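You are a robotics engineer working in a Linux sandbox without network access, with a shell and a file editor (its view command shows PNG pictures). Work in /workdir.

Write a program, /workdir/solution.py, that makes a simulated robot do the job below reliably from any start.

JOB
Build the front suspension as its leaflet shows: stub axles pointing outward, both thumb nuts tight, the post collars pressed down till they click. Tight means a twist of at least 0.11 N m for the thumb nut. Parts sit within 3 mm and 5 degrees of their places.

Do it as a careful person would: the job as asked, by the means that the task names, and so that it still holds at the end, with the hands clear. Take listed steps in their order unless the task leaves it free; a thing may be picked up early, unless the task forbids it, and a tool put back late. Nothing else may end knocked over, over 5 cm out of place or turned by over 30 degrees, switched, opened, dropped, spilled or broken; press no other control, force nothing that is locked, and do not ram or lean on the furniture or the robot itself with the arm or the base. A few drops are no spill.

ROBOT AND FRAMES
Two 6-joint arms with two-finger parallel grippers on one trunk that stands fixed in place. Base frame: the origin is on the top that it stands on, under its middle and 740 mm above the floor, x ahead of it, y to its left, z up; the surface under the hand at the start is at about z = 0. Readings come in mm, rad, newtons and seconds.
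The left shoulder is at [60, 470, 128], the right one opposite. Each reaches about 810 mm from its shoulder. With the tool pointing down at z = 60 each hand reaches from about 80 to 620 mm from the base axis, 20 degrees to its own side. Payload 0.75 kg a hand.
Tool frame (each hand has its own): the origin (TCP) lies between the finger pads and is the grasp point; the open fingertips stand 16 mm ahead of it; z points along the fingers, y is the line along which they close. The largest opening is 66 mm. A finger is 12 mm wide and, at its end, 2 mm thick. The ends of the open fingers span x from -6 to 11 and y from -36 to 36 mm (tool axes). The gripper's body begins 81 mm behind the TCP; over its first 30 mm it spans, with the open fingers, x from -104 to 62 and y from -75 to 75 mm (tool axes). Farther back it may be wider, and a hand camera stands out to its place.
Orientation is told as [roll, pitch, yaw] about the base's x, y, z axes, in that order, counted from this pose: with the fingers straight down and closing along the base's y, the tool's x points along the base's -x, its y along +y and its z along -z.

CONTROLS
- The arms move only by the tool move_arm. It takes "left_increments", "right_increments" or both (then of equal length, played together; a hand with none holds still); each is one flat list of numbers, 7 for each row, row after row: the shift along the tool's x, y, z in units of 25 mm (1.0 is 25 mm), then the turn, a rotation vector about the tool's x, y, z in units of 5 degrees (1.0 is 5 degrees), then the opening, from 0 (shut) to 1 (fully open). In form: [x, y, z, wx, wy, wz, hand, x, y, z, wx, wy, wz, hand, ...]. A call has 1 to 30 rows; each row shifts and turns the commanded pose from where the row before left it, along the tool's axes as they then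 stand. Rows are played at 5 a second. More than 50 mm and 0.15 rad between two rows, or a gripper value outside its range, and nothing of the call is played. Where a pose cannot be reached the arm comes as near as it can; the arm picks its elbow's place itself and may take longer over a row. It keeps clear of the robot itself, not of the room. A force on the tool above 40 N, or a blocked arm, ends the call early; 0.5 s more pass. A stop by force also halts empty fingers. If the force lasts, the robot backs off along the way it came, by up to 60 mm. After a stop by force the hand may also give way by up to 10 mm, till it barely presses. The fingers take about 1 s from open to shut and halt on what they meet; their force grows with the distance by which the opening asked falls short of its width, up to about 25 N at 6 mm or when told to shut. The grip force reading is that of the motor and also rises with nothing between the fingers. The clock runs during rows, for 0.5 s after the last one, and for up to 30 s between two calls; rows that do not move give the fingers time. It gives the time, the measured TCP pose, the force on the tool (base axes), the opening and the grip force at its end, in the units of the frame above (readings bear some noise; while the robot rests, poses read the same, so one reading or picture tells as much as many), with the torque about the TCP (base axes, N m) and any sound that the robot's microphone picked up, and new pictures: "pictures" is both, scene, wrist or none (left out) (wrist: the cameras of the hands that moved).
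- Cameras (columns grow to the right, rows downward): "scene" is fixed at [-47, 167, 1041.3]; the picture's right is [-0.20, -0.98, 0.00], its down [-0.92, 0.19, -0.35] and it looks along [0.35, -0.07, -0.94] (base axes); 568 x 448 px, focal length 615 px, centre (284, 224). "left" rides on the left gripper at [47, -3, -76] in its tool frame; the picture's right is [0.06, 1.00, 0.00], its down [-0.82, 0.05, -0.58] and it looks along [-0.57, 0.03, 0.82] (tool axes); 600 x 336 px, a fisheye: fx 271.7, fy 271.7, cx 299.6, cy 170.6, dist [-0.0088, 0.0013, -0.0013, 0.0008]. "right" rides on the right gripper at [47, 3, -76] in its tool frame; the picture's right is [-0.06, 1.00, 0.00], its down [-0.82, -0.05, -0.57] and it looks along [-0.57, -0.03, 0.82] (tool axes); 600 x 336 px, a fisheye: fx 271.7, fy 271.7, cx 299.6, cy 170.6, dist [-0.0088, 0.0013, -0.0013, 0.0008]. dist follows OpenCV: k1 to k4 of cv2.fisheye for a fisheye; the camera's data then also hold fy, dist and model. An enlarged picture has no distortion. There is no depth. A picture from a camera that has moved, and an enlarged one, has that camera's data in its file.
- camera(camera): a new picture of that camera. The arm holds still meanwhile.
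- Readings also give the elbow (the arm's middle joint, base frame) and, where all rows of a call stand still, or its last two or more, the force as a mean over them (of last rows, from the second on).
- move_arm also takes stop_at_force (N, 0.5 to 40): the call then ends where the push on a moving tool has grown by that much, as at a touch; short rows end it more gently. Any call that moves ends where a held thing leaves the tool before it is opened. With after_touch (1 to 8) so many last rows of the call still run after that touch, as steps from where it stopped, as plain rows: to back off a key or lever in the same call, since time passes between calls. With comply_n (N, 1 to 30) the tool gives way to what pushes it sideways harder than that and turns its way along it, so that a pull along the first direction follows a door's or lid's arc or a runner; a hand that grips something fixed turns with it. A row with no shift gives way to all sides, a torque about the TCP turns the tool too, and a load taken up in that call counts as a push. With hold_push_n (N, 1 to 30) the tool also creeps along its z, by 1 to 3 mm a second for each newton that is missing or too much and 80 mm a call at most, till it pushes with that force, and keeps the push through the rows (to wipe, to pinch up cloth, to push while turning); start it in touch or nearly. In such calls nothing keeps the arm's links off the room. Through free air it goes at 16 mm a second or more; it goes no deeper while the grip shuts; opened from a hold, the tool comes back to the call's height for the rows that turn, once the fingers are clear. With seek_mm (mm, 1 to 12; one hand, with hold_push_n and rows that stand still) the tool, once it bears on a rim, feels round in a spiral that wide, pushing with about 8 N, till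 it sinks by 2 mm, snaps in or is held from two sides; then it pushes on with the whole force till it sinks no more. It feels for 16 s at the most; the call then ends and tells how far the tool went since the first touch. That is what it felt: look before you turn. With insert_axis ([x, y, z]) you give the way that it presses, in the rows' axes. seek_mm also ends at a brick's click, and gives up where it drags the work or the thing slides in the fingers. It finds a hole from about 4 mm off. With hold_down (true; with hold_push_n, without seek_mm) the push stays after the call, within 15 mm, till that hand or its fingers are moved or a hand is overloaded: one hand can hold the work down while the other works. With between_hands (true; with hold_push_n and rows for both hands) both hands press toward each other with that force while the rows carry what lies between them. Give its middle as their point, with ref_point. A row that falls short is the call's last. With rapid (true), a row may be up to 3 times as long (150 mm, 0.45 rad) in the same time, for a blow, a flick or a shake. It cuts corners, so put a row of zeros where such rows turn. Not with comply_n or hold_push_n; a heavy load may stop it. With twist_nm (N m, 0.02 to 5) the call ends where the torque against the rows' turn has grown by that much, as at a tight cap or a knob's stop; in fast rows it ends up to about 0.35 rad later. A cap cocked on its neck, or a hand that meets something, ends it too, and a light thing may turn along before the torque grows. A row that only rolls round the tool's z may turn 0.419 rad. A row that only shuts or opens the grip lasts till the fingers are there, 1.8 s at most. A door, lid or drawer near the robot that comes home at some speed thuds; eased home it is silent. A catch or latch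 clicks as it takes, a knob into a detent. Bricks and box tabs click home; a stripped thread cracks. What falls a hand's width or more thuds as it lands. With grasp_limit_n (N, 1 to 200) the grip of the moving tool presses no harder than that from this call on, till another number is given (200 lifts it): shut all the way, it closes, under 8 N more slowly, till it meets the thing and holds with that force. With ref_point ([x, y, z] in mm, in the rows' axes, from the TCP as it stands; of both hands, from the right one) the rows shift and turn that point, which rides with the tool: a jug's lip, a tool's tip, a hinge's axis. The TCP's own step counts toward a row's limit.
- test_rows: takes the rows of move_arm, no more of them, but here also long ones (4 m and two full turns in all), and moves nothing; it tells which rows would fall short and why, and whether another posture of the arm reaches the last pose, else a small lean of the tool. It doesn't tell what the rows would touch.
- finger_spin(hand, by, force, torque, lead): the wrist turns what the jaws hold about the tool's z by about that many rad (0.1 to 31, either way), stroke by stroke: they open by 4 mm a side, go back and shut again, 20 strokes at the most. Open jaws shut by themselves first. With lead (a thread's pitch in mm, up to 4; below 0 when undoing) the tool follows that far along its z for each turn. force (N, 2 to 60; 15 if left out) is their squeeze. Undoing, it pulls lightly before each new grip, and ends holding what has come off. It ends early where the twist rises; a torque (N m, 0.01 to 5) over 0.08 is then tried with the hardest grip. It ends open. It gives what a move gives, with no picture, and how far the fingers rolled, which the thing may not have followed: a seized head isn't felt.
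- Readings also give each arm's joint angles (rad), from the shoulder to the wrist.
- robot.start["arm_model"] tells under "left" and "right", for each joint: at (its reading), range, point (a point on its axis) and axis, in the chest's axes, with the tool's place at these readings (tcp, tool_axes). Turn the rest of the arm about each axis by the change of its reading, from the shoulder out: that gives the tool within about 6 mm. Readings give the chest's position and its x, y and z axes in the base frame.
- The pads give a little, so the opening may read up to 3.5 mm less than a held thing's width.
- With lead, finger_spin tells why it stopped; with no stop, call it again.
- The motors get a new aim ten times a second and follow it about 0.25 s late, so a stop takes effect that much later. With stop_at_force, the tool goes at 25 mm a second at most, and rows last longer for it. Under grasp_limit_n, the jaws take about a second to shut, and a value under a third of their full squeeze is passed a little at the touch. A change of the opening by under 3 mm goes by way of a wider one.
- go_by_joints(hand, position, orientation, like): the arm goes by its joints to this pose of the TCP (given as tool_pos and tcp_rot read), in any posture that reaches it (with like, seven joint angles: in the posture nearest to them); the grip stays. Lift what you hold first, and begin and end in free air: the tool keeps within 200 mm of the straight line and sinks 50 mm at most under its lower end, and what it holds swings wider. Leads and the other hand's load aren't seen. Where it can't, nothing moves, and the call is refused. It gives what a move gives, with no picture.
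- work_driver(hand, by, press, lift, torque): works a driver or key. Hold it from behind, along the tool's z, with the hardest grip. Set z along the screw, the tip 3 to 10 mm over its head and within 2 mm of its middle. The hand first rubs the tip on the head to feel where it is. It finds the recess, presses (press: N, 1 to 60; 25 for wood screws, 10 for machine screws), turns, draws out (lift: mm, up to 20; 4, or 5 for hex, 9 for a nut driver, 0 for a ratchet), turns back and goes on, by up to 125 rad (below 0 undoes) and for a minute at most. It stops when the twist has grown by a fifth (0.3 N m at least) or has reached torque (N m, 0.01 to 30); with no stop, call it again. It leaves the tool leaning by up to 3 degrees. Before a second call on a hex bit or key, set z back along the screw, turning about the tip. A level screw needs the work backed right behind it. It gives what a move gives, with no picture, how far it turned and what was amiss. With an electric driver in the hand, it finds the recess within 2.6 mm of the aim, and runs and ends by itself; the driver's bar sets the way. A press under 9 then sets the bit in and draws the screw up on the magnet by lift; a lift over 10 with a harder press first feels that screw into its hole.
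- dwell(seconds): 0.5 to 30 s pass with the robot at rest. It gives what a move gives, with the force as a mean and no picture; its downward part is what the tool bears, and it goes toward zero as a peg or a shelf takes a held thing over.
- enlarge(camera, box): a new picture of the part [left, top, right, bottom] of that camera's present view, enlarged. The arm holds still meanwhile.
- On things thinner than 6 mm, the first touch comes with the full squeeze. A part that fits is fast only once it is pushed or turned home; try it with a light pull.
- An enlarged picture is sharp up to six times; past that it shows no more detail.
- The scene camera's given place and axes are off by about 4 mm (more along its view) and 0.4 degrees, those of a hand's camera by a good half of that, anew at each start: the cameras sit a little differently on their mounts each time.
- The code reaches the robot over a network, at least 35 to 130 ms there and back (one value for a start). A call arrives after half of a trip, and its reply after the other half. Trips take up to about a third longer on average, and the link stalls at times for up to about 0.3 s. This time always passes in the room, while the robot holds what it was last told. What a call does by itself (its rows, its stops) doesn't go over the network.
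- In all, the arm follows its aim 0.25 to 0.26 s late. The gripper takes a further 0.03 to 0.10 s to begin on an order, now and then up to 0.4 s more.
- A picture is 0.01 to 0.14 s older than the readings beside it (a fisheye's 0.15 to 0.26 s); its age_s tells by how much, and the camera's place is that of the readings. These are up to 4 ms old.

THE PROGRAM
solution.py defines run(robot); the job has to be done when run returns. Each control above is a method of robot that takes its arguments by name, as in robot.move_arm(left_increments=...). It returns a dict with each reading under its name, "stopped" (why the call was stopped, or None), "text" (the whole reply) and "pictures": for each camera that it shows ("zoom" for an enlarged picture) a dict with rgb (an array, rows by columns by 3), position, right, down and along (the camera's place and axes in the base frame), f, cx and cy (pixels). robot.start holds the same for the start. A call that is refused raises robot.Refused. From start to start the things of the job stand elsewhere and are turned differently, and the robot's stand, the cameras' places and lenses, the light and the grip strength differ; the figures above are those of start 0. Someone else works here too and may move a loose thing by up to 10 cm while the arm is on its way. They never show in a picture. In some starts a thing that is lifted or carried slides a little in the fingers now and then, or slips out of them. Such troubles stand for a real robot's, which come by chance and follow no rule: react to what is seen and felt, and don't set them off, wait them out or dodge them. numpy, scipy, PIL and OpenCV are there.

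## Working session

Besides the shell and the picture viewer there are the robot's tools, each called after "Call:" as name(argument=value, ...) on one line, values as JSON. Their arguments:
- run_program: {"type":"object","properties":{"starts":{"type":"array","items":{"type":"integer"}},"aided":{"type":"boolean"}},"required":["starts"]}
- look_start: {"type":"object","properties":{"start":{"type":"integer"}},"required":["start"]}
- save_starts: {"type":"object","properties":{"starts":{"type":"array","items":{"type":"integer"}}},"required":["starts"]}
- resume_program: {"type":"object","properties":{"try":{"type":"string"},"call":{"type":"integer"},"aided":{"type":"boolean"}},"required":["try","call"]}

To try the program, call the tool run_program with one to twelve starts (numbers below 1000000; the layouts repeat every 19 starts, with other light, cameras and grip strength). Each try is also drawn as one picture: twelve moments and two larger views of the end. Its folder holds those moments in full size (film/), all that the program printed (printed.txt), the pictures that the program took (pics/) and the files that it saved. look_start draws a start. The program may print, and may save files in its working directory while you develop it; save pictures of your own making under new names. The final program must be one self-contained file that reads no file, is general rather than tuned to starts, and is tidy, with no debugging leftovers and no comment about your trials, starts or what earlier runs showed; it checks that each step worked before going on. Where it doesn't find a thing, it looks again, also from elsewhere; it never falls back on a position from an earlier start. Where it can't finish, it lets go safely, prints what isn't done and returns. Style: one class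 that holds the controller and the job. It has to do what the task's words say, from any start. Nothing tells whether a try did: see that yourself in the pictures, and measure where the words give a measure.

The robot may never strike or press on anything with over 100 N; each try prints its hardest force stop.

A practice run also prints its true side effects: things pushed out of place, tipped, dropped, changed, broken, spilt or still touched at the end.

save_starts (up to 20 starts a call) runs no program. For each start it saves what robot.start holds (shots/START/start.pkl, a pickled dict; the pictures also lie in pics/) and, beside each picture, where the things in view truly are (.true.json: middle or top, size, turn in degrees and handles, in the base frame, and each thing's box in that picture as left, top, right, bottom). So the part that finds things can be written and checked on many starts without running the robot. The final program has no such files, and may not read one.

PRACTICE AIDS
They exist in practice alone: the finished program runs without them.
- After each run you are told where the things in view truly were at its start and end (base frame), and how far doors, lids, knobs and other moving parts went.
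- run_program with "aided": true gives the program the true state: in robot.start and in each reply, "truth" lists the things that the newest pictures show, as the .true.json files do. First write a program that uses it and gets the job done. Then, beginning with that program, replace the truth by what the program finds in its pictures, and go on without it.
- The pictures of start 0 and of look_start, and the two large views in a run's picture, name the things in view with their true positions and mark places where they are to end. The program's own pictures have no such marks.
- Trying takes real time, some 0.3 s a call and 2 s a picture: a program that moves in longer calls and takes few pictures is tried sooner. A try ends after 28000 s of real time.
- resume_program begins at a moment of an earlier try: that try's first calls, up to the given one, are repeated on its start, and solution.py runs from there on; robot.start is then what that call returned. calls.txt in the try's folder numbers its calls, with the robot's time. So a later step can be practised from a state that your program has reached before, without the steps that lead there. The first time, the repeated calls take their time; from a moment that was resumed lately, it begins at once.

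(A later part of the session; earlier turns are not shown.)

```bash
cd /workdir; cat src/g_rescue.py; cat src/d_arm.py
```

```text
    # ------------------------------------------------------------ getting back a part that fell

    def gap(self, points):
        """The least distance of the points from the table and from all that stands on it; below zero inside."""
        shapes = self.fixtures(np.eye(4)) + [(part.kind.shape, part.place) for part in self.loose()]
        return min(points[:, 2].min(), *(distance(shape, place, points).min() for shape, place in shapes))

    def locate(self, kind, target):
        """Looks at a spot from several sides; gives the place of a part that lies near it in any attitude, or None."""
        sides = [(0, (20, 10, 30)), (1.2, (-5, 5, -15, 15)), (-1.2, (-5, 5, -15, 15)), (0, (-15, -5, 0))]
        tours = [(arm, [q for side in sides if (q := self.overlook(arm, target, 300, *side)) is not None])
                 for arm in self.arms]
        arm, tour = max(tours, key=lambda item: len(item[1]) - norm(item[0].points[1] - target) / 1000)
        if len(tour) < 2:
            return None
        self.activate(arm)
        views = []
        for q in tour:
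            self.travel(arm, q, rest=3, width=OPEN)
            views.append(self.look(arm, frame=SURVEY_FRAME))
        return self.make_out(kind, target, views)

    def make_out(self, kind, target, views):
        """The place near the target at which a part that rests on something best explains these pictures, or None."""
        known = [(CHASSIS, self.chassis)] + [(part.kind.shape, part.place) for part in self.parts if part.place is not None]
        for view in views:
            view.camera = self.camera_of(view)
            view.known, screens = (view.fingers + [(shape, inv(view.camera) @ place) for shape, place in shapes]
                                   for shapes in (known, self.furniture()))
            single_out(view, kind, screens)
        best = max(kind.clarity, 0.35), None
        for first in range(len(views[:3])):
            for quality, place in tumbled(views[first:] + views[:first], kind, target, 120):
                if quality > best[0] and abs(self.gap(apply(place, kind.shape.cloud))) < 3.5 and not any(
                        overlap(kind, place, part) for part in self.parts if part.kind is kind and part.place is not None):
                    best = quality, place
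            self.note('located', kind.name, first, best[0], None if best[1] is None else (apply(best[1], kind.shape.middle), round(np.degrees(tilt_of(best[1])))))
            if best[0] > 0.55:
                break
        return best[1]

    def plan_righting(self, part, place):
        """A pinch that takes a part from where it fell, and the place at which it can then be set most upright."""
        clutter, cloud = self.clutter(), apply(place, part.kind.shape.cloud)
        moves = []
        for hold in pinches_of(part.kind, place):
            tool, width = place @ hold.tool, hold.width + hold.slack
            fingers = np.concatenate([apply(at, shape.corners) for shape, at in fingers_at(tool, width)])
            if fingers[:, 2].min() < 0.2 or self.gap(fingers) < 0.2:
                continue
            near = np.r_[clutter, apply(place, hold.rest)]
            cost, arm = min(((self.strain(arm, hold, tool, hold.clear, near), arm) for arm in self.arms),
                            key=lambda item: item[0])
            way = [hold.clear / 3, hold.clear * 2 / 3] + [hold.clear + Z * rise for rise in (0, 15, 30, 50)]
            if cost < np.inf and all(self.room(shifted(tool, by), width, near) > 0.8 for by in way):
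                snag = sum(max(0, -1 - self.gap(cloud + by)) for by in way)
                tried = sum(norm(turn_of(inv(failed) @ tool)) < 0.4 and norm((failed - tool)[:3, 3]) < 12 for failed in part.failures)
                layings = layings_of(hold)
                moves.append(Record(arm=arm, hold=hold, tool=tool, layings=layings,
                                    cost=cost / 2 + hold.cost + 2 * snag + 3 * tried + layings[0][0]))
        for move in sorted(moves, key=lambda move: move.cost)[:5]:
            move.stop = self.plan_laying(move, clutter)
            if move.stop is not None:
                return move
        return None

    def plan_laying(self, move, clutter):
        """The tool's pose for setting a pinched part down on bare table, where a hand can lean either way."""
        arm, hold = move.arm, move.hold
        spots = sorted(SPOTS, key=lambda spot: abs(norm((spot - arm.points[1])[:2]) - 400) / 4
                       - min(self.freedom(spot, clutter), hold.kind.radius + 60))
        choices = []
        for (cost, laying), spot, yaw in product(move.layings[:3], spots[:12:3], rad(np.arange(0, 360, 30))):
            tool = pose(yaw=yaw) @ laying
            tool = shifted(tool, (spot - apply(tool @ inv(hold.tool), hold.kind.shape.middle)) * [1, 1, 0])
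            cost += self.strain(arm, hold, tool, Z * 20, clutter) / 2
            if cost < np.inf and tipped(hold.kind, tool @ inv(hold.tool)) > rad(70):
                cost += min(9, self.strain(arm, hold, hand_pose(spot + Z * 16, yaw, PITCHES[0]), Z * 20, clutter)) / 2
            choices.append((cost, tool))
        cost, tool = min(choices, key=lambda choice: choice[0])
        return tool if cost < np.inf else None

    def set_right(self, part, move):
        """Lifts a part from where it fell and sets it down as planned; gives the spot where it then lies."""
        arm, hold = move.arm, move.hold
        self.activate(arm)
        part.failures.append(move.tool)
        with suppress(LookupError):
            self.travel(arm, reach(arm, shifted(move.tool, hold.clear), strict=False), rest=3,
                        width=hold.width + hold.slack, heights=(65, 115, 170))
            self.seize(arm, part, hold)
            self.guide(arm, shifted(move.tool, hold.clear), speed=6, rest=1, free=False)
            self.glide(arm, self.raised(arm, arm.q, 100), speed=12, rest=2)
            self.put_down(arm, move.stop @ inv(hold.tool))
            return apply(move.stop, TIPS)
        spot = true_tool(arm, arm.q)[:3, 3]
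        self.note('righting failed', spot)
        self.let_go(arm, 110)
        return spot

    def recover(self, part, step, spot):
        """Searches outward from a spot for a part that fell, and stands it upright where it can be picked."""
        self.mishap = True
        for _ in range(8):
            part.place = None
            grid = sorted(product((110, 270, 430), range(-340, 440, 155)), key=lambda xy: norm(spot[:2] - xy))
            places = (self.locate(part.kind, np.array([*xy, 15.0])) for xy in [spot[:2], *grid])
            place = next((place for place in places if place is not None), None)
            if place is None:
                return
            spot = apply(place, part.kind.shape.middle)
            if tipped(part.kind, place) < rad(4 if part.kind.likeness else 25) and abs(place[2, 3]) < 2.5:
                part.place, part.clear = upright(pose(spot, place[:3, :3]) @ pose(-part.kind.shape.middle * [1, 1, 0])), False
                if self.plan(part, step):
                    return
            part.place = None
            move = self.plan_righting(part, place)
            self.note('righting', move and (move.arm.side, round(move.cost, 1), round(move.hold.width, 1), round(np.degrees(tilt_of(move.tool @ FLIP))), round(np.degrees(tipped(part.kind, move.stop @ inv(move.hold.tool)))), move.stop[:3, 3]))
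            if move is None:
                return
            part.place = place
            spot = self.set_right(part, move)
        part.place = None

# ---------------------------------------------------------------- an arm's geometry

JOINTS = [0, 1, 3, 4, 5, 6]
STRETCHED = rad(26)
PITCHES = rad([-45, -30, -15, 0, 15, 30, 45])
ERROR_SIGMA = np.r_[rad([0.9, 0.2, 0.15, 2.5, 2.5, 2.5]), [2.0] * 3, rad([0.18] * 3), [2.2] * 3, rad([0.25] * 2)]
ERRORS = len(ERROR_SIGMA)
UNKNOWN_SIGMA = np.r_[ERROR_SIGMA, ERROR_SIGMA, 100, 100, 1]


def tool_pose(reply, side):
    return pose(reply[side + "_tool_pos"], Rotation.from_euler("xyz", reply[side + "_tcp_rot"]).as_matrix() @ DOWN)


def arm_of(start, side):
    """An arm as its model tells it. Its error holds joint offsets and shifts of the camera and the foot."""
    model, picture = start["arm_model"][side], start["pictures"][side]
    chest = np.array(start["chest position"])
    home = pose(chest + model["tcp"], Rotation.from_matrix(np.array(model["tool_axes"]).T).as_matrix())
    facing = Rotation.from_matrix(np.array([picture[name] for name in ("right", "down", "along")]).T).as_matrix()
    zero = np.array(model["at"])[JOINTS]
    limits = np.array(model["range"])[JOINTS] + [0.04, -0.04]
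    limits[2, 0] = STRETCHED
    sense = np.sign(home[:3, 2] @ model["axis"][-1])
    axes = np.vstack([unit(np.array(model["axis"])[JOINTS[:5]]), sense * home[:3, 2]])
    points = np.vstack([np.array(model["point"])[JOINTS[:5]] + chest, home[:3, 3]])
    return Record(side=side, sense=sense, zero=zero, home=home, limits=limits, axes=axes, points=points, error=np.zeros(ERRORS),
                  mount=inv(tool_pose(start, side)) @ pose(picture["position"], facing),
                  lens=(picture["f"], np.array([picture["cx"], picture["cy"]]), picture["rgb"].shape[1::-1]),
                  q=zero.copy(), command=zero.copy(), aim=home, opening=1.0, width=OPEN, held=None, grip=None,
                  band=np.array([[-2, 4, 0, -2, -2, -3], [2, 32, 18, 3, 2, 3]]) / 1000)


def chain(arm, q):
    """The tool's pose, and each joint's axis and a point on it."""
    rotation, shift = np.eye(3), np.zeros(3)
    axes, points = np.empty((6, 3)), np.empty((6, 3))
    for k in range(6):
        axes[k], points[k] = rotation @ arm.axes[k], rotation @ arm.points[k] + shift
        rotation = rotation @ turn(arm.axes[k] * (q[k] - arm.zero[k]))
        shift = points[k] - rotation @ arm.points[k]
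    return pose(shift, rotation) @ arm.home, axes, points


def rates(axes, points, at):
    """The shift of a point and the turn for a unit step of each joint."""
    lever = at - points
    return np.vstack([(axes[:, [1, 2, 0]] * lever[:, [2, 0, 1]] - axes[:, [2, 0, 1]] * lever[:, [1, 2, 0]]).T, axes.T])


def miss_of(goal, now):
    return np.concatenate([goal[:3, 3] - now[:3, 3], turn_of(goal[:3, :3] @ now[:3, :3].T)])


def solve(arm, goal, q):
    """The joint angles near q at which the model gives this pose; None if there are none."""
    for _ in range(25):
        tool, axes, points = chain(arm, q)
        step = np.linalg.solve(rates(axes, points, tool[:3, 3]), miss_of(goal, tool))
        q = q + step * min(1.0, 0.5 / (np.abs(step).max() + 1e-12))
        if np.abs(step).max() < 1e-4:
            return q
    return None


def true_foot(arm):
    return shifted(turned(np.eye(4), np.r_[arm.error[15:], 0], arm.points[1]), arm.error[12:15])


def true_tool(arm, q):
    return true_foot(arm) @ chain(arm, q + arm.error[:6])[0]


def true_mount(arm):
    return arm.mount @ twist(arm.error[6:12])


def reach(arm, goal, near=None, strict=True):
    """The joint readings at which the tool truly has this pose; None where it is out of reach."""
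    goal = inv(true_foot(arm)) @ goal
    wrist = goal[:3, 3] - 200 * goal[:3, 2] - arm.points[1]
    if strict and (norm(wrist) > 604 or norm(wrist[:2]) < 130):
        return None
    if near is None:
        waist, elbow = arm.sense * np.arctan2(wrist[1], wrist[0]), 2 * np.arccos(norm(wrist) / 606) + 0.2
        shoulder = np.arctan2(norm(wrist[:2]), wrist[2]) - elbow / 2 - 0.1
        roll = wrap(waist - arm.sense * (yaw_of(goal) + np.pi))
        near = np.array([waist, shoulder, elbow, 0, np.pi - shoulder - elbow, roll])
    q = solve(arm, goal, near)
    if q is None:
        return None if strict else near
    q = wrap(q - arm.error[:6])
    inside = ((q > arm.limits[:, 0]) & (q < arm.limits[:, 1])).all() and q[4] > 0.25
    return q if not strict or inside and elbow_room(q) > 0 else None


def elbow_room(q):
    """How far the upper arm's back stays within the side of the arm's foot, where a wall may stand."""
    back = 20 * np.cos(q[1]) - 320 * np.sin(q[1])
    return FOOT_RADIUS - 3 - back * np.sin(q[0]) - 45 * abs(np.cos(q[0]))


def camera_rates(arm, q):
    """The camera's true pose, and its twist in the base frame for a unit of each of the arm's errors."""
    tool, axes, points = chain(arm, q + arm.error[:6])
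    camera = true_foot(arm) @ tool @ true_mount(arm)
    joints = adjoint(true_foot(arm)) @ rates(axes, points, np.zeros(3))
    return camera, np.hstack([joints, adjoint(camera), adjoint(pose(arm.points[1]))[:, :5]])


def hand_pose(position, yaw, pitch=0.0, roll=0.0):
    """A tool pointing down, turned about the vertical, then about its own y and x."""
    return pose(position, turn(Z * yaw) @ DOWN @ turn(Y * pitch) @ turn(X * roll))


def holds_of(kind, grasps, lean):
    """The ways to hold a part with the tool leaning by so many degrees about the line along which it closes."""
    for rank, way in enumerate(grasps):
        for flip, pitch in product((0, 180)[:1 + (kind.likeness == 360)], rad(sorted({lean, -lean}))):
            tool = hand_pose((0, 0, 0), rad(way.across - 90 + flip), pitch)
            tool = shifted(tool, way.spot + Z * 6 * abs(np.sin(pitch)) - apply(tool, TIPS))
            yield Record(kind=kind, tool=tool, width=way.width, slack=way.slack, cost=2 * rank,
                         clear=Z * (min(kind.height, 36) - way.spot[2] + 4))


def pinches_of(kind, place):
    """The ways to pinch one of a part's solids across one of its axes, however the part lies."""
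    axes = np.eye(3) if kind.likeness else np.r_[[Z], np.c_[circle(1, count=18)[:9], np.zeros(9)]]
    for axis, side, pitch, (index, solid) in product(axes @ place[:3, :3].T, (1, -1), PITCHES, kind.shape.blocking):
        size = solid.high - solid.low
        if abs(axis[2]) > 0.6 or size.min() < 4.5 or size.max() < 10:
            continue
        down = unit(axis[2] * axis - Z)
        rotation = place[:3, :3].T @ np.c_[np.cross(side * axis, down), side * axis, down] @ turn(Y * pitch)
        x, y, z = (solid.point @ rotation).T
        for share, deep in product((0.5, 0.2, 0.8)[:3 if np.ptp(x) > 25 else 1], (5, 7, 11, 14)):
            middle = x.min() + share * np.ptp(x)
            column = np.abs(x - middle) < 5
            tips = z[column].min(initial=np.inf) + deep
            pad, finger = y[column & (z < tips - 2)], y[(np.abs(x - middle) < 7 + 0.3 * (tips - z)) & (z < tips + 3)]
            if len(pad) and 4.5 < np.ptp(pad) < 56 and np.ptp(finger) < np.ptp(pad) + 2.5 and tips < z.max() + 2:
                tool = pose(rotation=rotation) @ pose([middle, (pad.min() + pad.max()) / 2, tips] - TIPS)
                off = norm(apply(tool, TIPS) - kind.shape.middle)
                yield Record(kind=kind, tool=tool, width=np.ptp(pad), slack=8, clear=-(deep + 12) * (place @ tool)[:3, 2],
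                             cost=off / 30 + 12 / deep + 8 / np.ptp(pad), rest=kind.shape.point[kind.shape.owner != index])


def layings_of(hold):
    """The tool's attitudes and heights for setting down a part held so, with their cost, the most upright first."""
    layings = []
    for pitch, roll in product(PITCHES[:-1], rad([0, 18, -18, 35, -35])):
        tool = hand_pose((0, 0, 0), 0, pitch, roll)
        tilt = tipped(hold.kind, tool @ inv(hold.tool))
        part = lowest([(hold.kind.shape, tool @ inv(hold.tool))])
        fall = max(0, part - lowest(fingers_at(tool, hold.width + SLACK)) + 1)
        layings.append((6 * tilt + 3 * (tilt > rad(25)) + fall / 3 + abs(pitch) + 2 * abs(roll), shifted(tool, Z * (fall - part))))
    return sorted(layings, key=lambda laying: laying[0])
```

```bash
cd /workdir; cat src/e_ctl.py
```

```text
# ---------------------------------------------------------------- the controller and the job

LEANS = (0, 8, 16, 25, 35, 42)
SURVEY_FRAME = (180, 0, 420, 240)
LEAFLET_SIDES = (0, -635)
SPOTS = [np.array([x, y, 0.0]) for x, y in product(range(130, 420, 20), range(-300, 301, 20))]
THREAD = 4.5
STROKE = 2.1
SNUG, TIGHT, FIRM = 0.08, 0.12, 0.14
PRESS = 4e-5
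PINCH = np.array([0.0, 0.0, 12.5])
STANDING = spread(20, 20, 0.8, 0.3, 0.3, 20)


class SuspensionBuilder:
    """Calibrates both arms on the chassis, finds the parts and fits them in the leaflet's order."""

    def __init__(self, robot):
        self.robot = robot
        self.arms = [arm_of(robot.start, side) for side in ("left", "right")]
        self.reply = robot.start
        self.chassis = None
        self.leaflets = []
        self.strays = np.zeros((0, 3))
        self.latched = False
        self.left_undone = []
        self.sightings = []
        self.covariance = np.diag(UNKNOWN_SIGMA ** 2)
        self.steps = leaflet_steps()
        self.parts = [Record(kind=step.kind, place=None, fitted=False, quality=0.0, failures=[], clear=False) for step in self.steps]
        self.active = None

    # ------------------------------------------------------------ moving

    def listen(self, reply):
        """Keeps whether the last catch that was heard took or let go."""
        for line in re.findall("^heard.*", reply["text"], re.MULTILINE):
            for sound in re.findall("snap|click|pop", line):
                self.latched = sound != "pop"
        return reply

    def call(self, control, **arguments):
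        self.reply = self.listen(getattr(self.robot, control)(**arguments))
        for arm in self.arms:
            angles = np.array(self.reply[arm.side + "_joint angles"])[JOINTS]
            q = solve(arm, tool_pose(self.reply, arm.side), angles)
            arm.q = q if q is not None and np.abs(q - angles).max() < 0.05 else angles
            arm.width = self.reply[arm.side + "_grip_width"]
        return self.reply

    def anchor(self, arm):
        """Makes the arm's present pose its command, from which the next rows count."""
        arm.command, arm.aim = arm.q.copy(), chain(arm, arm.q)[0]
        position, orientation, like = (self.reply[f"{arm.side}_{name}"] for name in ("tool_pos", "tcp_rot", "joint angles"))
        with suppress(self.robot.Refused):
            self.call("go_by_joints", hand=arm.side, position=position, orientation=orientation, like=like)

    def play(self, arm, commands, **options):
        """Plays one row for each set of joint angles; gives the reason if they were not all played as given."""
        for first in range(0, len(commands), 30):
            rows = []
            for arm.command in commands[first:first + 30]:
                aim = chain(arm, arm.command)[0]
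                step = twist_of(inv(arm.aim) @ aim)
                rows += [*step[:3] / 25, *step[3:] / rad(5), arm.opening]
                arm.aim = aim
            reply = self.call("move_arm", **{arm.side + "_increments": [round(float(v), 7) for v in rows]}, **options)
            stop = reply["stopped"] or "out of reach" * ("out of reach" in reply["text"])
            if stop:
                self.anchor(arm)
            if arm.held and (arm.width < 4 or "left the tool" in stop):
                raise LookupError(f"the {arm.held.kind.name} slipped out of the hand")
            if stop:
                return stop
        return ""

    def glide(self, arm, waypoints, speed=40.0, rest=0, free=True, **options):
        """Leads the joints through the waypoints, each command ahead by its joint's friction.

        Where the arm comes to rest in free air, it learns that friction.
        """
        way = np.array([arm.q, *(waypoints or [arm.q])])
        steps = [twist_of(inv(chain(arm, a)[0]) @ chain(arm, b)[0]) for a, b in zip(way, way[1:])]
        lengths = [max(norm(step[:3]) / speed, norm(step[3:]) / 0.125, np.abs(b - a).max() / 0.125, 1e-3)
                   for step, a, b in zip(steps, way, way[1:])]
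        marks = np.r_[0, np.cumsum(lengths)]
        count = int(np.ceil(marks[-1] + 1))
        pace = np.r_[0.5, np.ones(count - 2), 0.5]
        path = np.array([np.interp(np.cumsum(pace) / pace.sum() * marks[-1], marks, column) for column in way.T]).T
        commands, lag, before = [], arm.q - arm.command, arm.q
        for q in path:
            lag = np.clip(lag - 4 * (q - before), *arm.band)
            commands.append(q - lag)
            before = q
        stop = self.play(arm, self.split(arm, commands) + commands[-1:] * rest, **options)
        if rest and free and not stop:
            at_edge = np.abs(arm.band - lag) < 1e-9
            arm.band += np.clip(arm.q - path[-1], -0.01, 0.01) * (0.25 + 0.35 * at_edge) * at_edge.any(0)
            arm.band[1] = np.maximum(arm.band[1], arm.band[0] + 0.002)
        return stop

    def guide(self, arm, goal, **options):
        """Leads the tool along a straight line to its true pose."""
        start, way, q = true_tool(arm, arm.q), [], arm.q
        miss = miss_of(goal, start)
        for share in np.linspace(0, 1, int(norm(miss[:3]) / 12) + 2)[1:]:
            q = reach(arm, pose(start[:3, 3] + share * miss[:3], turn(share * miss[3:]) @ start[:3, :3]), q, strict=False)
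            way.append(q)
        return self.glide(arm, way, **options)

    def steer(self, arm, goal, points, across, along, tries=5, free=True):
        """Corrects the tool's pose by the readings till these points of its frame are that near to their places.

        What it learns of the joints' friction on the way is kept only in free air.
        """
        band = arm.band.copy()
        for attempt in range(tries + 1):
            miss = apply(goal, points) - apply(true_tool(arm, arm.q), points)
            there = norm(miss[:, :2], axis=1).max() < across and abs(miss[:, 2].mean()) < along
            if there or attempt == tries or self.guide(arm, goal, speed=8, rest=2):
                break
        arm.band = arm.band if free else band
        return there

    def split(self, arm, commands):
        """The commands, with more between those that lie too far apart for one row."""
        out, before = [], arm.command
        for command in commands:
            step = twist_of(inv(chain(arm, before)[0]) @ chain(arm, command)[0])
            count = int(max(norm(step[:3]) / 48, norm(step[3:]) / 0.145)) + 1
            out += list(np.linspace(before, command, count + 1)[1:])
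            before = command
        return out

    def set_opening(self, arm, width):
        arm.opening = float(np.clip(width / OPEN, 0, 1))
        self.play(arm, [arm.command])

    def ease(self, arm):
        """Sets the commands amid the joints' friction, so that the arm stays put while its hand rolls."""
        self.play(arm, [np.r_[(arm.q - arm.band.mean(0))[:5], arm.command[5]]] * 2)

    def roll(self, arm, angle, pace, **options):
        """Turns the last joint alone to this angle, clockwise from behind; tells whether a rising twist stopped it."""
        goal = np.r_[arm.command[:5], arm.sense * angle]
        count = int(np.ceil(abs(goal[5] - arm.command[5]) / pace))
        return "torque" in self.play(arm, list(np.linspace(arm.command, goal, count + 1)[1:]), **options)

    # ------------------------------------------------------------ keeping clear

    def furniture(self):
        return [(TRUNK, np.eye(4))] + [(FOOT, pose(arm.points[1] * [1, 1, 0])) for arm in self.arms] + self.leaflets

    def clutter(self, skip=None):
        """Points on the chassis and on the parts that lie about."""
        clouds = [apply(part.place, part.kind.shape.cloud) for part in self.parts
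                  if part is not skip and part.place is not None and all(part is not arm.held for arm in self.arms)]
        if self.chassis is not None:
            clouds.append(apply(self.chassis, CHASSIS.cloud))
        return np.concatenate(clouds + [np.zeros((1, 3))])

    def room(self, tool, width, clutter, load=()):
        """The least distance of the hand and its load from the clutter, the furniture and the walls."""
        shapes = [(PALM, tool), *fingers_at(tool, width), *load]
        least = 50.0
        for shape, place in shapes:
            near = clutter[norm(clutter - apply(place, shape.middle), axis=1) < shape.radius + 20]
            if len(near):
                least = min(least, distance(shape, place, near).min())
        palm = apply(tool, PALM.point)
        least = min(least, self.arms[0].points[1, 1] + FOOT_RADIUS - np.abs(palm[:, 1]).max(), palm[:, 2].min() - 5)
        hand = np.concatenate([palm] + [apply(place, shape.corners) for shape, place in shapes[1:3]])
        for shape, place in self.furniture():
            least = min(least, distance(shape, place, hand).min())
        return least

    def load_of(self, arm, tool):
        return [(arm.held.kind.shape, tool @ arm.grip)] if arm.held else []

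    def raised(self, arm, q, height):
        """Waypoints from q straight up, or up and toward mid reach, till hand and load are above this height."""
        tool = true_tool(arm, q)
        inward = (arm.points[1] - tool[:3, 3]) * [1, 1, 0]
        inward = unit(inward) * np.sign(norm(inward) - 400)
        way, pull = [], 0
        rise = max(0.0, height - lowest(fingers_at(tool, arm.width) + self.load_of(arm, tool)))
        for up in np.linspace(0, rise, int(np.ceil(rise / 25)) + 1)[1:]:
            while (found := reach(arm, shifted(tool, Z * up + inward * pull), q)) is None and pull < 150:
                pull += 4
            if found is not None:
                way.append(q := found)
        return way

    def travel(self, arm, goal, rest=0, width=None, heights=(-100, 30, 65, 115, 170, 230)):
        """Goes to the joint angles by the lowest way that is clear, or by the highest after a knock."""
        clutter = self.clutter()
        arm.opening = arm.opening if width is None else width / OPEN
        width = max(arm.width, arm.opening * OPEN)

        def room_at(q):
            tool = true_tool(arm, q)
            return min(self.room(tool, width, clutter, self.load_of(arm, tool)), tool[2, 3] - 8)

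        best = None
        near = norm((true_tool(arm, goal) - true_tool(arm, arm.q))[:2, 3]) < 30
        for height in [height for height in heights if near or height > 60]:
            up, down = self.raised(arm, arm.q, height), self.raised(arm, goal, height)
            a, b = ([arm.q] + up)[-1], ([goal] + down)[-1]
            ends = min(room_at(arm.q) + 3 * len(up), room_at(goal) + 3 * len(down))
            count = int(np.abs(b - a) @ [20, 20, 20, 8, 8, 5]) + 2
            least = min(room_at(q) for q in np.linspace(a, b, count + 1))
            if best is None or least > best[0]:
                best = least, up + down[::-1] + [goal]
            if least >= min(14, ends - 0.5):
                break
        if "force" in self.glide(arm, best[1], rest=rest) and len(heights) > 1:
            self.travel(arm, goal, rest, heights=heights[-1:])

    def activate(self, arm):
        """Clears the table's middle for this arm."""
        if arm is not self.active:
            self.park(self.arms[arm is self.arms[0]])
            self.active = arm

    def park(self, arm):
        side = np.sign(arm.points[1, 1])
        self.travel(arm, reach(arm, hand_pose((340, 390 * side, 200), side * -0.3)))

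    # ------------------------------------------------------------ seeing

    def look(self, arm, points=None, frame=None):
        """An enlarged picture of the points, or of a square of the camera's view, with the arm at rest."""
        focal, centre, size = arm.lens
        self.call("dwell", seconds=0.5)
        if frame is None:
            local = apply(inv(true_tool(arm, arm.q) @ true_mount(arm)), points)
            off = np.arctan2(norm(local[:, :2], axis=1), local[:, 2])
            pixels = centre + focal * unit(local[:, :2]) * off[:, None]
            side = np.clip(np.ptp(pixels, axis=0).max() + 12, 70, 300)
            corner = np.clip((pixels.min(0) + pixels.max(0) - side) / 2, 0, np.array(size) - side)
            frame = (*corner, *corner + side)
        view = view_of(self.listen(self.robot.enlarge(camera=arm.side, box=[int(v) for v in frame]))["pictures"]["zoom"])
        view.arm, view.q = arm, arm.q.copy()
        view.fingers = fingers_at(inv(true_mount(arm)), arm.width)
        return view

    @staticmethod
    def camera_of(view):
        return true_tool(view.arm, view.q) @ true_mount(view.arm)

    def viewpoint(self, arm, target, span, yaw, pitch=0.0, roll=0.0, above=13.0):
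        """Joint angles that show the target from this far, so many degrees above the picture's middle."""
        tool = hand_pose((0, 0, 0), yaw, pitch, roll)
        sight = apply(true_mount(arm), span * np.array([0, -np.sin(rad(above)), np.cos(rad(above))]))
        return reach(arm, shifted(tool, target - apply(tool, sight)))

    def overlook(self, arm, target, span, yaw=0.0, pitches=(20, 10, 0, 30, -10)):
        """Joint angles, well clear of everything, that show a spot, by default as steeply as may be; else None."""
        clutter = self.clutter()
        for pitch in rad(pitches):
            q = self.viewpoint(arm, target, span, self.heading(arm, target) + yaw, pitch, above=12)
            if q is not None and self.room(true_tool(arm, q), OPEN, clutter) > 25:
                return q
        return None

    def heading(self, arm, target):
        return np.arctan2(*(target - arm.points[1])[1::-1])

    # ------------------------------------------------------------ calibrating

    def sighting_rates(self, arm, q):
        """Where the camera should see the chassis, and how that changes with the unknowns."""
        camera, slope = camera_rates(arm, q)
        out = np.zeros((6, len(UNKNOWN_SIGMA)))
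        first = ERRORS * (arm is self.arms[1])
        out[:, first:first + ERRORS] = -adjoint(inv(self.chassis)) @ slope
        out[[0, 1, 5], [-3, -2, -1]] = 1
        return inv(camera) @ self.chassis, out

    def add_sighting(self, view, fit):
        """Adjusts the arms' errors and the chassis's place to all the sightings of the chassis so far."""
        tool = adjoint(inv(fit.place) @ inv(true_mount(view.arm)))
        noise = np.linalg.inv(fit.information) + tool @ np.linalg.inv(spread(.2, .2, .2, .07, .07, .07)) @ tool.T
        self.sightings.append((view.arm, view.q, fit.place, np.linalg.inv(noise)))
        prior = 1 / UNKNOWN_SIGMA ** 2
        for attempt in range(4):
            information = np.diag(prior)
            pull = -prior * np.r_[self.arms[0].error, self.arms[1].error, 0, 0, 0]
            for arm, q, place, weight in self.sightings:
                expected, slope = self.sighting_rates(arm, q)
                miss = twist_of(inv(expected) @ place)
                trust = weight / (1 + miss @ weight @ miss / 30) if attempt > 1 else weight
                information += slope.T @ trust @ slope
                pull += slope.T @ trust @ miss
            self.covariance = np.linalg.inv(information)
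            step = self.covariance @ pull
            self.arms[0].error += step[:ERRORS]
            self.arms[1].error += step[ERRORS:-3]
            self.chassis = self.chassis @ pose((*step[-3:-1], 0), yaw=step[-1])

    def sight_chassis(self, view):
        """Finds the chassis near where it is expected and learns from it; tells whether it was found."""
        place, slope = self.sighting_rates(view.arm, view.q)
        doubt = slope @ self.covariance @ slope.T + np.linalg.inv(spread(.7, .7, .7, .25, .25, .25))
        blur = np.sqrt(np.trace(doubt[:2, :2])) * view.f / place[2, 3]
        start = slide(view, CHASSIS, place, view.fingers, int(min(3 * blur, 140)))[1] if blur > 8 else place
        fit = refine(view, CHASSIS, start, np.linalg.inv(doubt), view.fingers,
                     (30, 20, 14, 10, 7, 5, 4) if blur > 8 else (12, 7, 5, 4), anchor=place)
        fit = refine(view, CHASSIS, fit.place, spread(9, 9, 9, 5, 5, 5), view.fingers, (5, 4))
        if fit.quality > 0.55 and fit.count > 150:
            self.add_sighting(view, fit)
        return fit.quality > 0.55 and fit.count > 150

    def find_chassis(self):
        """Searches the table for the chassis at any turn, from one place after another."""
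        for arm, spot in ((0, (340, 50)), (1, (340, -50)), (0, (420, 200)), (1, (420, -200)), (1, (200, 0))):
            arm, target = self.arms[arm], np.array([*spot, 0.0])
            self.activate(arm)
            self.travel(arm, self.viewpoint(arm, target, 400, self.heading(arm, target), above=17), rest=3)
            view = self.look(arm, frame=(185, 0, 415, 230))
            guesses = [pose(target + [x, y, 0], yaw=yaw)
                       for x, y, yaw in product((0, -70, 70), (0, -70, 70), rad(np.arange(0, 360, 7.5)))]
            fit = hunt(view, self.camera_of(view), CHASSIS, guesses, spread(20, 20, 10, 3, 3, 6), 60, tries=8)
            if fit.quality > 0.5 and fit.count > 200:
                self.chassis = upright(self.camera_of(view) @ fit.place)
                self.add_sighting(view, fit)
                self.leaflets = [(LEAFLET_ZONE, pose(self.chassis[:3, 3] + (130, y, 0))) for y in LEAFLET_SIDES]
                return
        raise RuntimeError("the chassis was not found")

    def calibrate(self, arm):
        """Looks at the chassis from those poses that tell most about the arm's errors."""
        self.activate(arm)
        target, clutter = apply(self.chassis, (-12, 0, 30)), self.clutter()
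        choices = []
        for yaw, pitch, roll, span in product(rad([-135, -90, -45, 0, 45, 90, 135]), rad([-22, 0, 22]),
                                              rad([-22, 0, 22]), (210, 300)):
            q = self.viewpoint(arm, target, span, self.heading(arm, target) + yaw, pitch, roll)
            if q is not None and (tool := true_tool(arm, q))[2, 3] > 135 and self.room(tool, OPEN, clutter) > 25:
                slope = self.sighting_rates(arm, q)[1]
                blur = span / 200
                choices.append((q, slope.T @ spread(.3 * blur, .3 * blur, .4 * blur, .1, .1, .1) @ slope))
        found = 0
        while found < 6:
            if not choices:
                raise RuntimeError(f"the {arm.side} camera does not see the chassis clearly")
            gains = [np.linalg.slogdet(np.eye(len(information)) + self.covariance @ information)[1] - 0.7 * np.abs(q - arm.q).max()
                     for q, information in choices]
            self.travel(arm, choices.pop(int(np.argmax(gains)))[0], rest=3)
            found += self.sight_chassis(self.look(arm, apply(self.chassis, 1.15 * CHASSIS.corners)))


    def sight_leaflet(self, arm, index):
        """Measures where a leaflet stands behind the chassis, by its lower left corner."""
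        usual = pose(self.chassis[:3, 3] + (130, LEAFLET_SIDES[index], 0))
        for span, yaw in ((330, 0.0), (400, 0.0), (330, 0.6), (330, -0.6)):
            q = self.overlook(arm, apply(usual, (0, 170, 0)), span, yaw)
            if q is None:
                continue
            self.travel(arm, q, rest=3)
            view = self.look(arm, frame=SURVEY_FRAME)
            guesses = [usual @ pose((x, y, 0), yaw=rad(yaw))
                       for x, y, yaw in product((0, -15, 15), (0, -25, 25, -50, 50), range(-6, 7, 2))]
            fit = hunt(view, self.camera_of(view), LEAFLET, guesses, STANDING, 15, tries=6)
            self.note('leaflet', fit.quality, fit.count, twist_of(inv(usual) @ self.camera_of(view) @ fit.place) * [1, 1, 1, 57, 57, 57])
            if fit.quality > 0.6 and fit.count > 50:
                self.leaflets[index] = LEAFLET, upright(self.camera_of(view) @ fit.place)
                return
```

```bash
cd /workdir; cat src/f_find.py src/g_hold.py; cat dev/hooks.py; cat dev/x_build.py dev/x_drop.py; cat dr.py rp.py
```

```text
    # ------------------------------------------------------------ finding the parts

    def fixtures(self, camera):
        """The chassis with its parts and the furniture, in a camera's frame."""
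        built = [(part.kind.shape, part.place) for part in self.parts if part.fitted]
        return [(shape, inv(camera) @ place) for shape, place in [(CHASSIS, self.chassis), *built, *self.furniture()]]

    def outlooks(self, arm, span, yaw, cells):
        """Joint angles from which to look over the arm's side of the table, and the cells that each shows."""
        focal, centre, _ = arm.lens
        view = Record(f=focal * 0.93, centre=centre - SURVEY_FRAME[:2], size=np.array([240, 240]))
        fingers = fingers_at(inv(true_mount(arm)), OPEN)
        for x, y in product(range(30, 690, 85), range(10, 450, 85)):
            q = self.overlook(arm, np.array([x, y * np.sign(arm.points[1, 1]), 0.0]), span, yaw)
            if q is not None:
                back = inv(true_tool(arm, q) @ true_mount(arm))
                shown = [visible(view, apply(back, cells + [*corner, 0]), fingers) for corner in circle(40, count=5)]
                yield arm, q, np.all(shown, 0) & (norm(apply(back, cells), axis=1) < 1.3 * span)

    def survey(self, kinds, around=None):
        """Looks over the table till no part is missing, and from other sides while one of these kinds is."""
        cells = np.array([(x, y, 0.0) for x, y in product(range(-50, 620, 25), range(-400, 500, 25))])
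        cells = cells[np.all([distance(shape, place, cells + Z * 3) > 10 for shape, place in self.fixtures(np.eye(4))], 0)]
        for span, yaw in ((370, 0.0), (300, 0.8), (300, -0.8)):
            worth = np.exp(-norm(cells - (self.chassis[:3, 3] if around is None else around), axis=1)
                           / (300 if around is None else 60))
            choices = [choice for arm in self.arms for choice in self.outlooks(arm, span, yaw, cells)]
            while any(part.place is None for part in self.parts):
                arm, q, shown = max(choices, key=lambda c: worth @ c[2] / (3 + np.abs(c[1] - c[0].q).max()
                                                                           + (c[0] is not self.active)))
                if np.count_nonzero(worth * shown) < 4:
                    break
                worth[shown] = 0
                self.activate(arm)
                self.travel(arm, q, rest=3, width=OPEN)
                self.take_stock(self.look(arm, frame=SURVEY_FRAME))
            if not any(part.place is None and part.kind is kind for part in self.parts for kind in kinds):
                return

    def take_stock(self, view):
        """Strikes out the parts that are gone from their places in this picture and enters those that are new."""
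        camera = self.camera_of(view)
        others = view.fingers + self.fixtures(camera)
        groups = patches(view, camera, others)

        def in_view(kind, place):
            return visible(view, apply(inv(camera) @ place, kind.shape.cloud), others).mean() > 0.9

        def strip_off(part):
            own = [hidden_by(part.kind.shape, inv(camera) @ part.place, points, 4) for points in groups]
            groups[:] = [points[~mine] for points, mine in zip(groups, own)]
            return sum(map(np.sum, own))

        for part in self.loose():
            if strip_off(part) < 4 and in_view(part.kind, part.place):
                part.place = None
        while groups := sorted((points for points in groups if len(points) > 10), key=len):
            points = apply(camera, groups.pop())
            middle, radius = cv2.minEnclosingCircle(points[:, :2].astype(np.float32))
            found = [(*self.recognise(view, kind, middle, radius), kind) for kind in KINDS
                     if 0.6 * kind.radius < radius < kind.radius + 0.6 * kind.height + 8]
            quality, place, kind = max(found, key=lambda item: item[0], default=(0, None, None))
            if quality and in_view(kind, place):
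                rivals = [part for part in self.loose() if overlap(kind, place, part)]
                if any(part.quality > quality for part in rivals):
                    continue
                for part in rivals:
                    part.place = None
                for part in [part for part in self.parts if part.kind is kind and part.place is None][:1]:
                    part.place, part.quality, part.clear = place, quality, False
                    strip_off(part)
            elif radius > 25 and not quality:
                self.strays = np.unique(np.r_[self.strays, np.round(points / 10) * 10], axis=0)

    def recognise(self, view, kind, middle, radius):
        """How well a part of this kind, at any turn, explains the edges in this circle on the table, and its place."""
        camera = self.camera_of(view)
        guesses = [pose((*middle, 0), yaw=yaw) @ pose(-kind.middle) for yaw in rad(np.arange(0, kind.likeness or 1, 7.5))]
        fit = hunt(view, camera, kind.shape, guesses, STANDING, 6 + kind.height / 2 + max(0, radius - kind.radius))
        good = fit.quality > kind.clarity and looks_like(kind, tint_of(view, kind.shape, fit.place))
        return fit.quality * good, upright(camera @ fit.place)

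    def loose(self):
        """The parts that are known to lie on the table."""
        return [part for part in self.parts if part.place is not None and not part.fitted
                and all(part is not arm.held for arm in self.arms)]

    # ------------------------------------------------------------ choosing how to hold a part

    def strain(self, arm, hold, tool, rise, clutter):
        """How awkward it is to come down by the rise to this pose, and to shut and open the fingers there."""
        low = reach(arm, tool)
        high = None if low is None else reach(arm, shifted(tool, rise), low)
        room = -9 if high is None else self.room(tool, hold.width + hold.slack, clutter, fingers_at(tool, hold.width))
        if room < 0.8:
            return np.inf
        lean, margin = tilt_of(tool @ pose(rotation=DOWN)), 2.5 if tool[2, 3] > 38 else 6
        return max(0, margin - room) / 2 + max(0, 0.8 - high[2]) * 4 + max(0, abs(low[5]) - 1.6) + 6 * lean

    def easiest(self, arm, hold, place, rise, clutter, failures=()):
        """The least strain, and the tool's pose, for holding a part so at any of its like turns at this place."""
        def cost(tool):
            tried = sum(norm(turn_of(inv(failed) @ tool)) < 0.3 for failed in failures)
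            return self.strain(arm, hold, tool, rise, clutter) + hold.cost + 3 * tried
        tools = [place @ spin @ hold.tool for spin in turns_of(hold.kind, 20)]
        return min(((cost(tool), tool) for tool in tools), key=lambda item: item[0])

    def picks_of(self, part, grasps, leans, clutter):
        """The ways to take a part where it is, each with its arm, hold, tool pose and cost."""
        for lean, arm in product(leans, self.arms):
            for hold in holds_of(part.kind, grasps, lean):
                cost, tool = self.easiest(arm, hold, part.place, hold.clear, clutter, part.failures)
                yield Record(arm=arm, hold=hold, tool=tool, cost=cost, stop=None)

    def plan(self, part, step):
        """The first move of a part toward its seat: a pick, with a stop on the table if it needs another hold."""
        clutter = with_columns(self.clutter(skip=part))
        picks, fits = [], []
        for lean in LEANS:
            for pick in self.picks_of(part, part.kind.grasps, [lean], clutter):
                fit = Record(arm=pick.arm, hold=pick.hold, cost=np.inf)
                if pick.hold.cost == 0 and lean <= 16:
                    fit.cost = self.easiest(fit.arm, fit.hold, self.seat_of(step), Z * (step.entry + 6), clutter)[0]
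                picks.append(pick)
                fits.append(fit)
            pick, fit = min(zip(picks, fits), key=lambda pair: pair[0].cost + 2 * pair[1].cost)
            best = min(fit.cost for fit in fits)
            if pick.cost + 2 * fit.cost < 2.5 + lean / 2:
                break
        if pick.cost + 2 * fit.cost < min(pick.cost for pick in picks) + 2 * best + 6:
            return pick
        picks.sort(key=lambda pick: pick.cost)
        return self.plan_stop(part, clutter, product(picks[:4], [fit for fit in fits if fit.cost < best + 0.5][:3]))

    def freedom(self, spot, clutter):
        """How far round a spot the table is bare."""
        taken = np.r_[clutter[clutter[:, 2] < 8], self.strays]
        return min(norm((taken - spot)[:, :2], axis=1).min(),
                   *(distance(shape, place, spot[None])[0] for shape, place in self.furniture()))

    def plan_stop(self, part, clutter, pairs):
        """Finds a free place on the table where the first hold of one of the pairs can leave a part for the second."""
        kind, best = part.kind, None
        spots = [spot for spot in SPOTS if self.freedom(spot, clutter) > kind.radius + 16]
        for first, second in pairs:
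            def stretch(spot):
                return 20 * norm(spot - part.place[:3, 3]) + \
                    sum(max(abs(norm((spot - arm.points[1])[:2]) - 400), 60) ** 2 for arm in (first.arm, second.arm))
            for spot in sorted(spots, key=stretch)[:60:4] if first.cost < np.inf else []:
                for yaw in rad(np.arange(0, kind.likeness or 1, 30)):
                    place = pose(spot, yaw=yaw) @ pose(-kind.middle)
                    cost, tool = self.easiest(first.arm, first.hold, place, first.hold.clear, clutter)
                    if cost < np.inf:
                        cost += first.cost + self.easiest(second.arm, second.hold, place, second.hold.clear, clutter)[0]
                    if cost < (best.total if best else np.inf):
                        best = Record(**{**vars(first), "stop": tool, "total": cost})
                if best and best.total < 2 * first.cost + second.cost + 1.5:
                    return best
        return best

    def plan_clearing(self, part):
        """A move to a freer place for a part that the assembly would hem in before its turn comes; else None."""
        last = max(k for k, step in enumerate(self.steps) if step.kind is part.kind)
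        coming = [apply(self.seat_of(step), step.kind.shape.cloud) for step in self.steps[:last] if step.part is None]
        if not any(norm((points - part.place[:3, 3])[:, :2], axis=1).min() < 130 for points in coming):
            return None
        now = self.clutter(skip=part)
        now, later = with_columns(now), with_columns(np.concatenate([now, *coming]))
        cost = min(pick.cost for pick in self.picks_of(part, part.kind.grasps, LEANS[:2], later))
        if cost < 2:
            return None
        picks = sorted(self.picks_of(part, part.kind.grasps, LEANS, now), key=lambda pick: pick.cost)
        return self.plan_stop(part, later, zip(picks[:3], picks)) if picks[0].cost + 1.5 < cost else None

    def seat_of(self, step):
        if step.base is None:
            return self.chassis @ step.seat
        return (step.base.part.place if step.base.part else self.seat_of(step.base)) @ step.seat


import pickle, time, os, glob
np.set_printoptions(precision=2, suppress=True, linewidth=250)
LOG = open('log.txt', 'w')
T0 = time.time()
def say(*a):
    print('%4.0f %3.0f c%d v%d' % (B.reply['time_s'], time.process_time(), B.robot.n, len(B.views) - 1), *['%.2f' % x if isinstance(x, float) else x for x in a], file=LOG, flush=True)
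class Counter:
    def __init__(self, robot): self.r, self.n, self.start, self.Refused = robot, 0, robot.start, robot.Refused
    def __getattr__(self, name):
        def f(**a):
            self.n += 1
            return getattr(self.r, name)(**a)
        return f
class Dev(SuspensionBuilder):
    views = []
    tag = ''
    def note(self, *a): self.save() if a[0] == 'step' else self.report() if a[0] == 'prepared' else say(*a)
    def look(self, arm, points=None, frame=None):
        v = super().look(arm, points, frame)
        v.n = len(self.views)
        self.views.append(dict(side=arm.side, q=v.q, f=v.f, centre=v.centre, width=arm.width, tag=self.tag, error=arm.error.copy(),
                               held=arm.held and arm.held.kind.name, grip=arm.grip, chassis=self.chassis, call=self.robot.n,
                               parts=[(p.kind.name, p.place, p.fitted) for p in self.parts]))
        return v
    def survey(self, kinds, around=None):
        self.tag = 'survey'; super().survey(kinds, around); self.tag = ''; say('surveyed; missing', [p.kind.name for p in self.parts if p.place is None])
    def call(self, control, **a):
        r = super().call(control, **a)
        if r['stopped'] or 'out of reach' in r['text']: say('STOP', control, r['stopped'], [l for l in r['text'].split('\n') if 'reach' in l])
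        snd = [l for l in r['text'].split('\n') if any(w in l.lower() for w in ('sound', 'click', 'thud', 'crack', 'microph', 'heard'))]
        if snd: say('SOUND', snd, {k: v for k, v in r.items() if 'sound' in k})
        return r
    moves = []
    def glide(self, arm, waypoints, **o):
        rec = dict(side=arm.side, q0=arm.q.copy(), c0=arm.command.copy(), band=arm.band.copy(), goal=np.array(waypoints[-1]) if len(waypoints) else None, o=o, n=self.robot.n + 1, tag=self.tag, held=bool(arm.held))
        r = super().glide(arm, waypoints, **o)
        self.moves.append({**rec, 'q1': arm.q.copy(), 'c1': arm.command.copy(), 'F': self.reply[arm.side + '_force'], 'T': self.reply[arm.side + '_torque']})
        return r
    def state(self):
        ix = lambda x, L: next((k for k, y in enumerate(L) if y is x), None)
        return dict(arms=[{**a.__dict__, 'held': ix(a.held, self.parts)} for a in self.arms], chassis=self.chassis, cov=self.covariance, leaf=[(s is LEAFLET, p) for s, p in self.leaflets], strays=self.strays,
                    sight=[(a.side, q, p, w) for a, q, p, w in self.sightings], parts=[{k: v for k, v in p.__dict__.items() if k != 'kind'} for p in self.parts],
                    steps=[ix(s.part, self.parts) for s in self.steps], active=ix(self.active, self.arms))
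    def save(self):
        os.makedirs('st', exist_ok=True); pickle.dump(self.state(), open('st/%d.pkl' % self.robot.n, 'wb')); say('SAVED')
    def restore(self, f):
        d = pickle.load(open(f, 'rb')); self.robot.n = int(os.path.basename(f)[:-4])
        self.arms = [Record(**{'sense': np.sign(a['axes'][0, 2]), **a, 'held': None if a['held'] is None else self.parts[a['held']]}) for a in d['arms']]
        self.chassis, self.covariance = d['chassis'], d['cov']
        self.leaflets = [(LEAFLET if s else LEAFLET_ZONE, p) for s, p in d.get('leaf', [])]; self.strays = d['strays']
        self.sightings = [(self.arms[s == 'right'], q, p, w) for s, q, p, w in d['sight']]
        for p, e in zip(self.parts, d['parts']): p.__dict__.update(e)
        for s, k in zip(self.steps, d['steps']): s.part = None if k is None else self.parts[k]
        self.active = None if d['active'] is None else self.arms[d['active']]
    def dump(self):
        pickle.dump(dict(moves=self.moves, views=self.views, arms=[{k: v for k, v in a.__dict__.items() if k != 'held'} for a in self.arms], chassis=self.chassis, leaf=[(s is LEAFLET, p) for s, p in self.leaflets],
                         sight=[(a.side, q, p, w) for a, q, p, w in self.sightings]), open('dump.pkl', 'wb'))
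    def report(self):
        for arm in self.arms:
            say(arm.side, 'off', np.degrees(arm.error[:6]), 'cam', arm.error[6:9], np.degrees(arm.error[9:12]), 'foot', arm.error[12:15], np.degrees(arm.error[15:]))
        say('chassis', self.chassis[:2, 3], np.degrees(yaw_of(self.chassis)))
        E = np.array([twist_of(inv(self.sighting_rates(a, q)[0]) @ p) for a, q, p, w in self.sightings])
        say('resid', np.sqrt((E ** 2).mean(0)) * [1, 1, 1, 57, 57, 57], 'max', abs(E[:, :3]).max())
def main(robot, body, state=None):
    global B
    if state:
        start = robot.start; robot.start = pickle.load(open('/workdir/shots/0/start.pkl', 'rb'))
    B = Dev(Counter(robot))
    if state:
        B.restore(state); B.reply = robot.start = start
    try:
        body(B)
    except Exception:
        import traceback; print("CRASH", traceback.format_exc().replace("\n", " | ")[-500:]); say("CRASH", traceback.format_exc())
    finally:
        B.dump(); print('wall %.0f cpu %.0f' % (time.time() - T0, time.process_time()))
def body(b): b.build()
def run(robot): main(robot, body)
import json
START = int(os.getcwd().split('start')[-1])
RNG = np.random.default_rng(START)
def truth(b):
    T = {}
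    for cam in ('scene', b.active.side):
        for t in b.robot.camera(camera=cam)['truth']: T[(t['name'], *t['centre'])] = t
    return list(T.values())
def mount(b, arm, step, hold):
    part, clutter = arm.held, with_columns(b.clutter())
    kind, seat = part.kind, b.seat_of(step)
    spin = min(turns_of(kind, 10), key=lambda spin: b.strain(arm, hold, seat @ spin @ hold.tool, step.entry + 6, clutter))
    tool = seat @ spin @ inv(arm.grip)
    hover = reach(arm, shifted(tool, Z * (step.entry + 12) - 10 * unit(tool[:3, 0] * [1, 1, 0])), strict=False)
    now, goal = true_tool(arm, arm.q), true_tool(arm, hover)
    back = RNG.choice([0, 0, 20, 40, 70])
    q = reach(arm, shifted(goal, unit((now - goal)[:3, 3] * [1, 1, 0]) * back + Z * 15 * (back > 0)), hover, strict=False)
    b.travel(arm, q, rest=1)
    held = true_tool(arm, arm.q) @ arm.grip
    arm.held = None; part.place = None
    b.set_opening(arm, arm.width + 6)
    b.glide(arm, b.raised(arm, arm.q, 120), speed=20, rest=3)
    target = np.r_[apply(held, kind.middle)[:2], 15]; first = len(b.views); clutter = b.clutter()
    b.tag = 'drop'
    for yaw, pitches in ((0, (20, 10, 0, 30)), (1.2, (-5, 5, -15, 15)), (-1.2, (-5, 5, -15, 15)), (0, (-15, -5))):
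        for pitch in pitches:
            q = b.viewpoint(arm, target, 300, b.heading(arm, target) + yaw, rad(pitch), above=12)
            if q is not None and b.room(true_tool(arm, q), OPEN, clutter) > 25:
                b.travel(arm, q, rest=3, width=OPEN); b.look(arm, frame=SURVEY_FRAME); break
    b.tag = ''
    T = truth(b)
    DROPS.append(dict(kind=kind.name, held=held, views=list(range(first, len(b.views))), truth=T, back=back))
    pickle.dump(DROPS, open('drops.pkl', 'wb'))
    say('DROP', kind.name, held[:3, 3], back, [(t['centre'], t['tilt']) for t in T if t['name'] == kind.name])
    b.dropped = True
DROPS = []
def body(b):
    b.prepare()
    k0 = [0, 0, 2, 2, 4, 4, 6, 8, 8, 10, 11, 13][START % 12]
    steps = b.steps
    for step in steps[:k0]:
        b.do(step)
    Dev.mount = mount
    for step in steps[k0:k0 + 5]:
        b.dropped = False
        for _ in range(3):
            part, move = b.next_move(step)
            if move is None: break
            b.activate(move.arm)
            try:
                if b.pick(part, move) and move.stop is None: b.mount(move.arm, step, move.hold)
                if move.arm.held: b.put_down(move.arm, move.tool if move.stop is None else move.stop)
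            except LookupError as e:
                say('LOST', repr(e)); b.let_go(b.active, 110); break
            if b.dropped: break
def run(robot): main(robot, body)
from lib import *
def cases(pat='runs/031_*'):
    for f in sorted(glob.glob(pat+'/drops.pkl')):
        run=os.path.dirname(f); D=pickle.load(open(f,'rb')); R=load(run); used=[]
        for k,d in enumerate(D):
            h=d['held'][:3,3]
            c=[t for t in d['truth'] if t['name']==d['kind'] and all(np.abs(np.array(t['centre'])-u).max()>1.5 for u in used)]
            c.sort(key=lambda t:np.hypot(*(np.array(t['centre'])-h)[:2])+ 60*(t['tilt']==0 and t['centre'][2]>26))
            if not c: continue
            used.append(np.array(c[0]['centre']))
            yield Record(name='%s/%d'%(run.split('start')[1],k),R=R,d=d,t=c[0],at=np.array(c[0]['centre']),kind=next(x for x in KINDS if x.name==d['kind']))
START=pickle.load(open('shots/0/start.pkl','rb'))
def builder(c):
    R=c.R; B=SuspensionBuilder(Record(start=START)); B.arms=list(R.arms.values()); B.chassis=R.chassis; B.leaflets=[(LEAFLET if s else LEAFLET_ZONE,p) for s,p in R.leaf]
    B.note=lambda *a:None
    for p,(n,pl,f) in zip(B.parts,R.views[c.d['views'][0]]['parts']): p.place,p.fitted=pl,f
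    return B
def crop(v,at,mm=130,size=200,im=None):
    p=apply(inv(v.camera),at); px=project(v,p); s=mm*v.f/p[2]; im=v.rgb if im is None else im; z=im.shape[0]/v.rgb.shape[0]
    M=np.array([[size/s/z,0,size/2-px[0]*size/s],[0,size/s/z,size/2-px[1]*size/s]])
    return cv2.warpAffine(im,M,(size,size),flags=cv2.INTER_AREA)
def sheet(ims,n,f='tmp/a.png'):
    ims=ims+[np.zeros_like(ims[0])]*(-len(ims)%n)
    Image.fromarray(np.vstack([np.hstack(ims[i:i+n]) for i in range(0,len(ims),n)])).save(f)
if __name__=='__main__':
    ims=[]
    for c in sorted(cases(),key=lambda c:c.kind.name):
        if np.hypot(*(c.at-c.d['held'][:3,3])[:2])>125: continue
        v=getview(c.R,c.d['views'][0]); im=crop(v,c.at,mm=max(60,3*c.kind.radius),size=160)
        cv2.putText(im,'%s %d'%(c.name,c.t['tilt']),(2,12),0,0.45,(0,255,0),1); ims.append(im)
    sheet(ims,9)
from dr import *
import sys,time
res={}
for n,c in enumerate(sorted(cases(),key=lambda c:c.kind.name)):
    if n%2!=int(sys.argv[1]) or len(c.d['views'])<2: continue
    if sys.argv[2:] and not any(a in c.kind.name or a==c.name for a in sys.argv[2:]): continue
    B=builder(c); V=[getview(c.R,k) for k in c.d['views']]; t0=time.time(); N=[]; B.note=lambda *a:N.append(a)
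    place=B.make_out(c.kind,np.r_[apply(c.d['held'],c.kind.middle)[:2],15],V)
    res[c.name]=place; pickle.dump(res,open('tmp/mo%s.pkl'%sys.argv[1],'wb'))
    print('%-12s %s %3d far %3.0f'%(c.kind.name[:12],c.name,c.t['tilt'],np.hypot(*(c.at-c.d['held'][:3,3])[:2])),'q%.2f'%N[-1][3],None if place is None else 'd%3.0f t%3.0f z%.1f'%(norm(apply(place,c.kind.shape.middle)-c.at),np.degrees(tilt_of(place)),place[2,3]),'%.0fs'%(time.time()-t0),flush=True)
```

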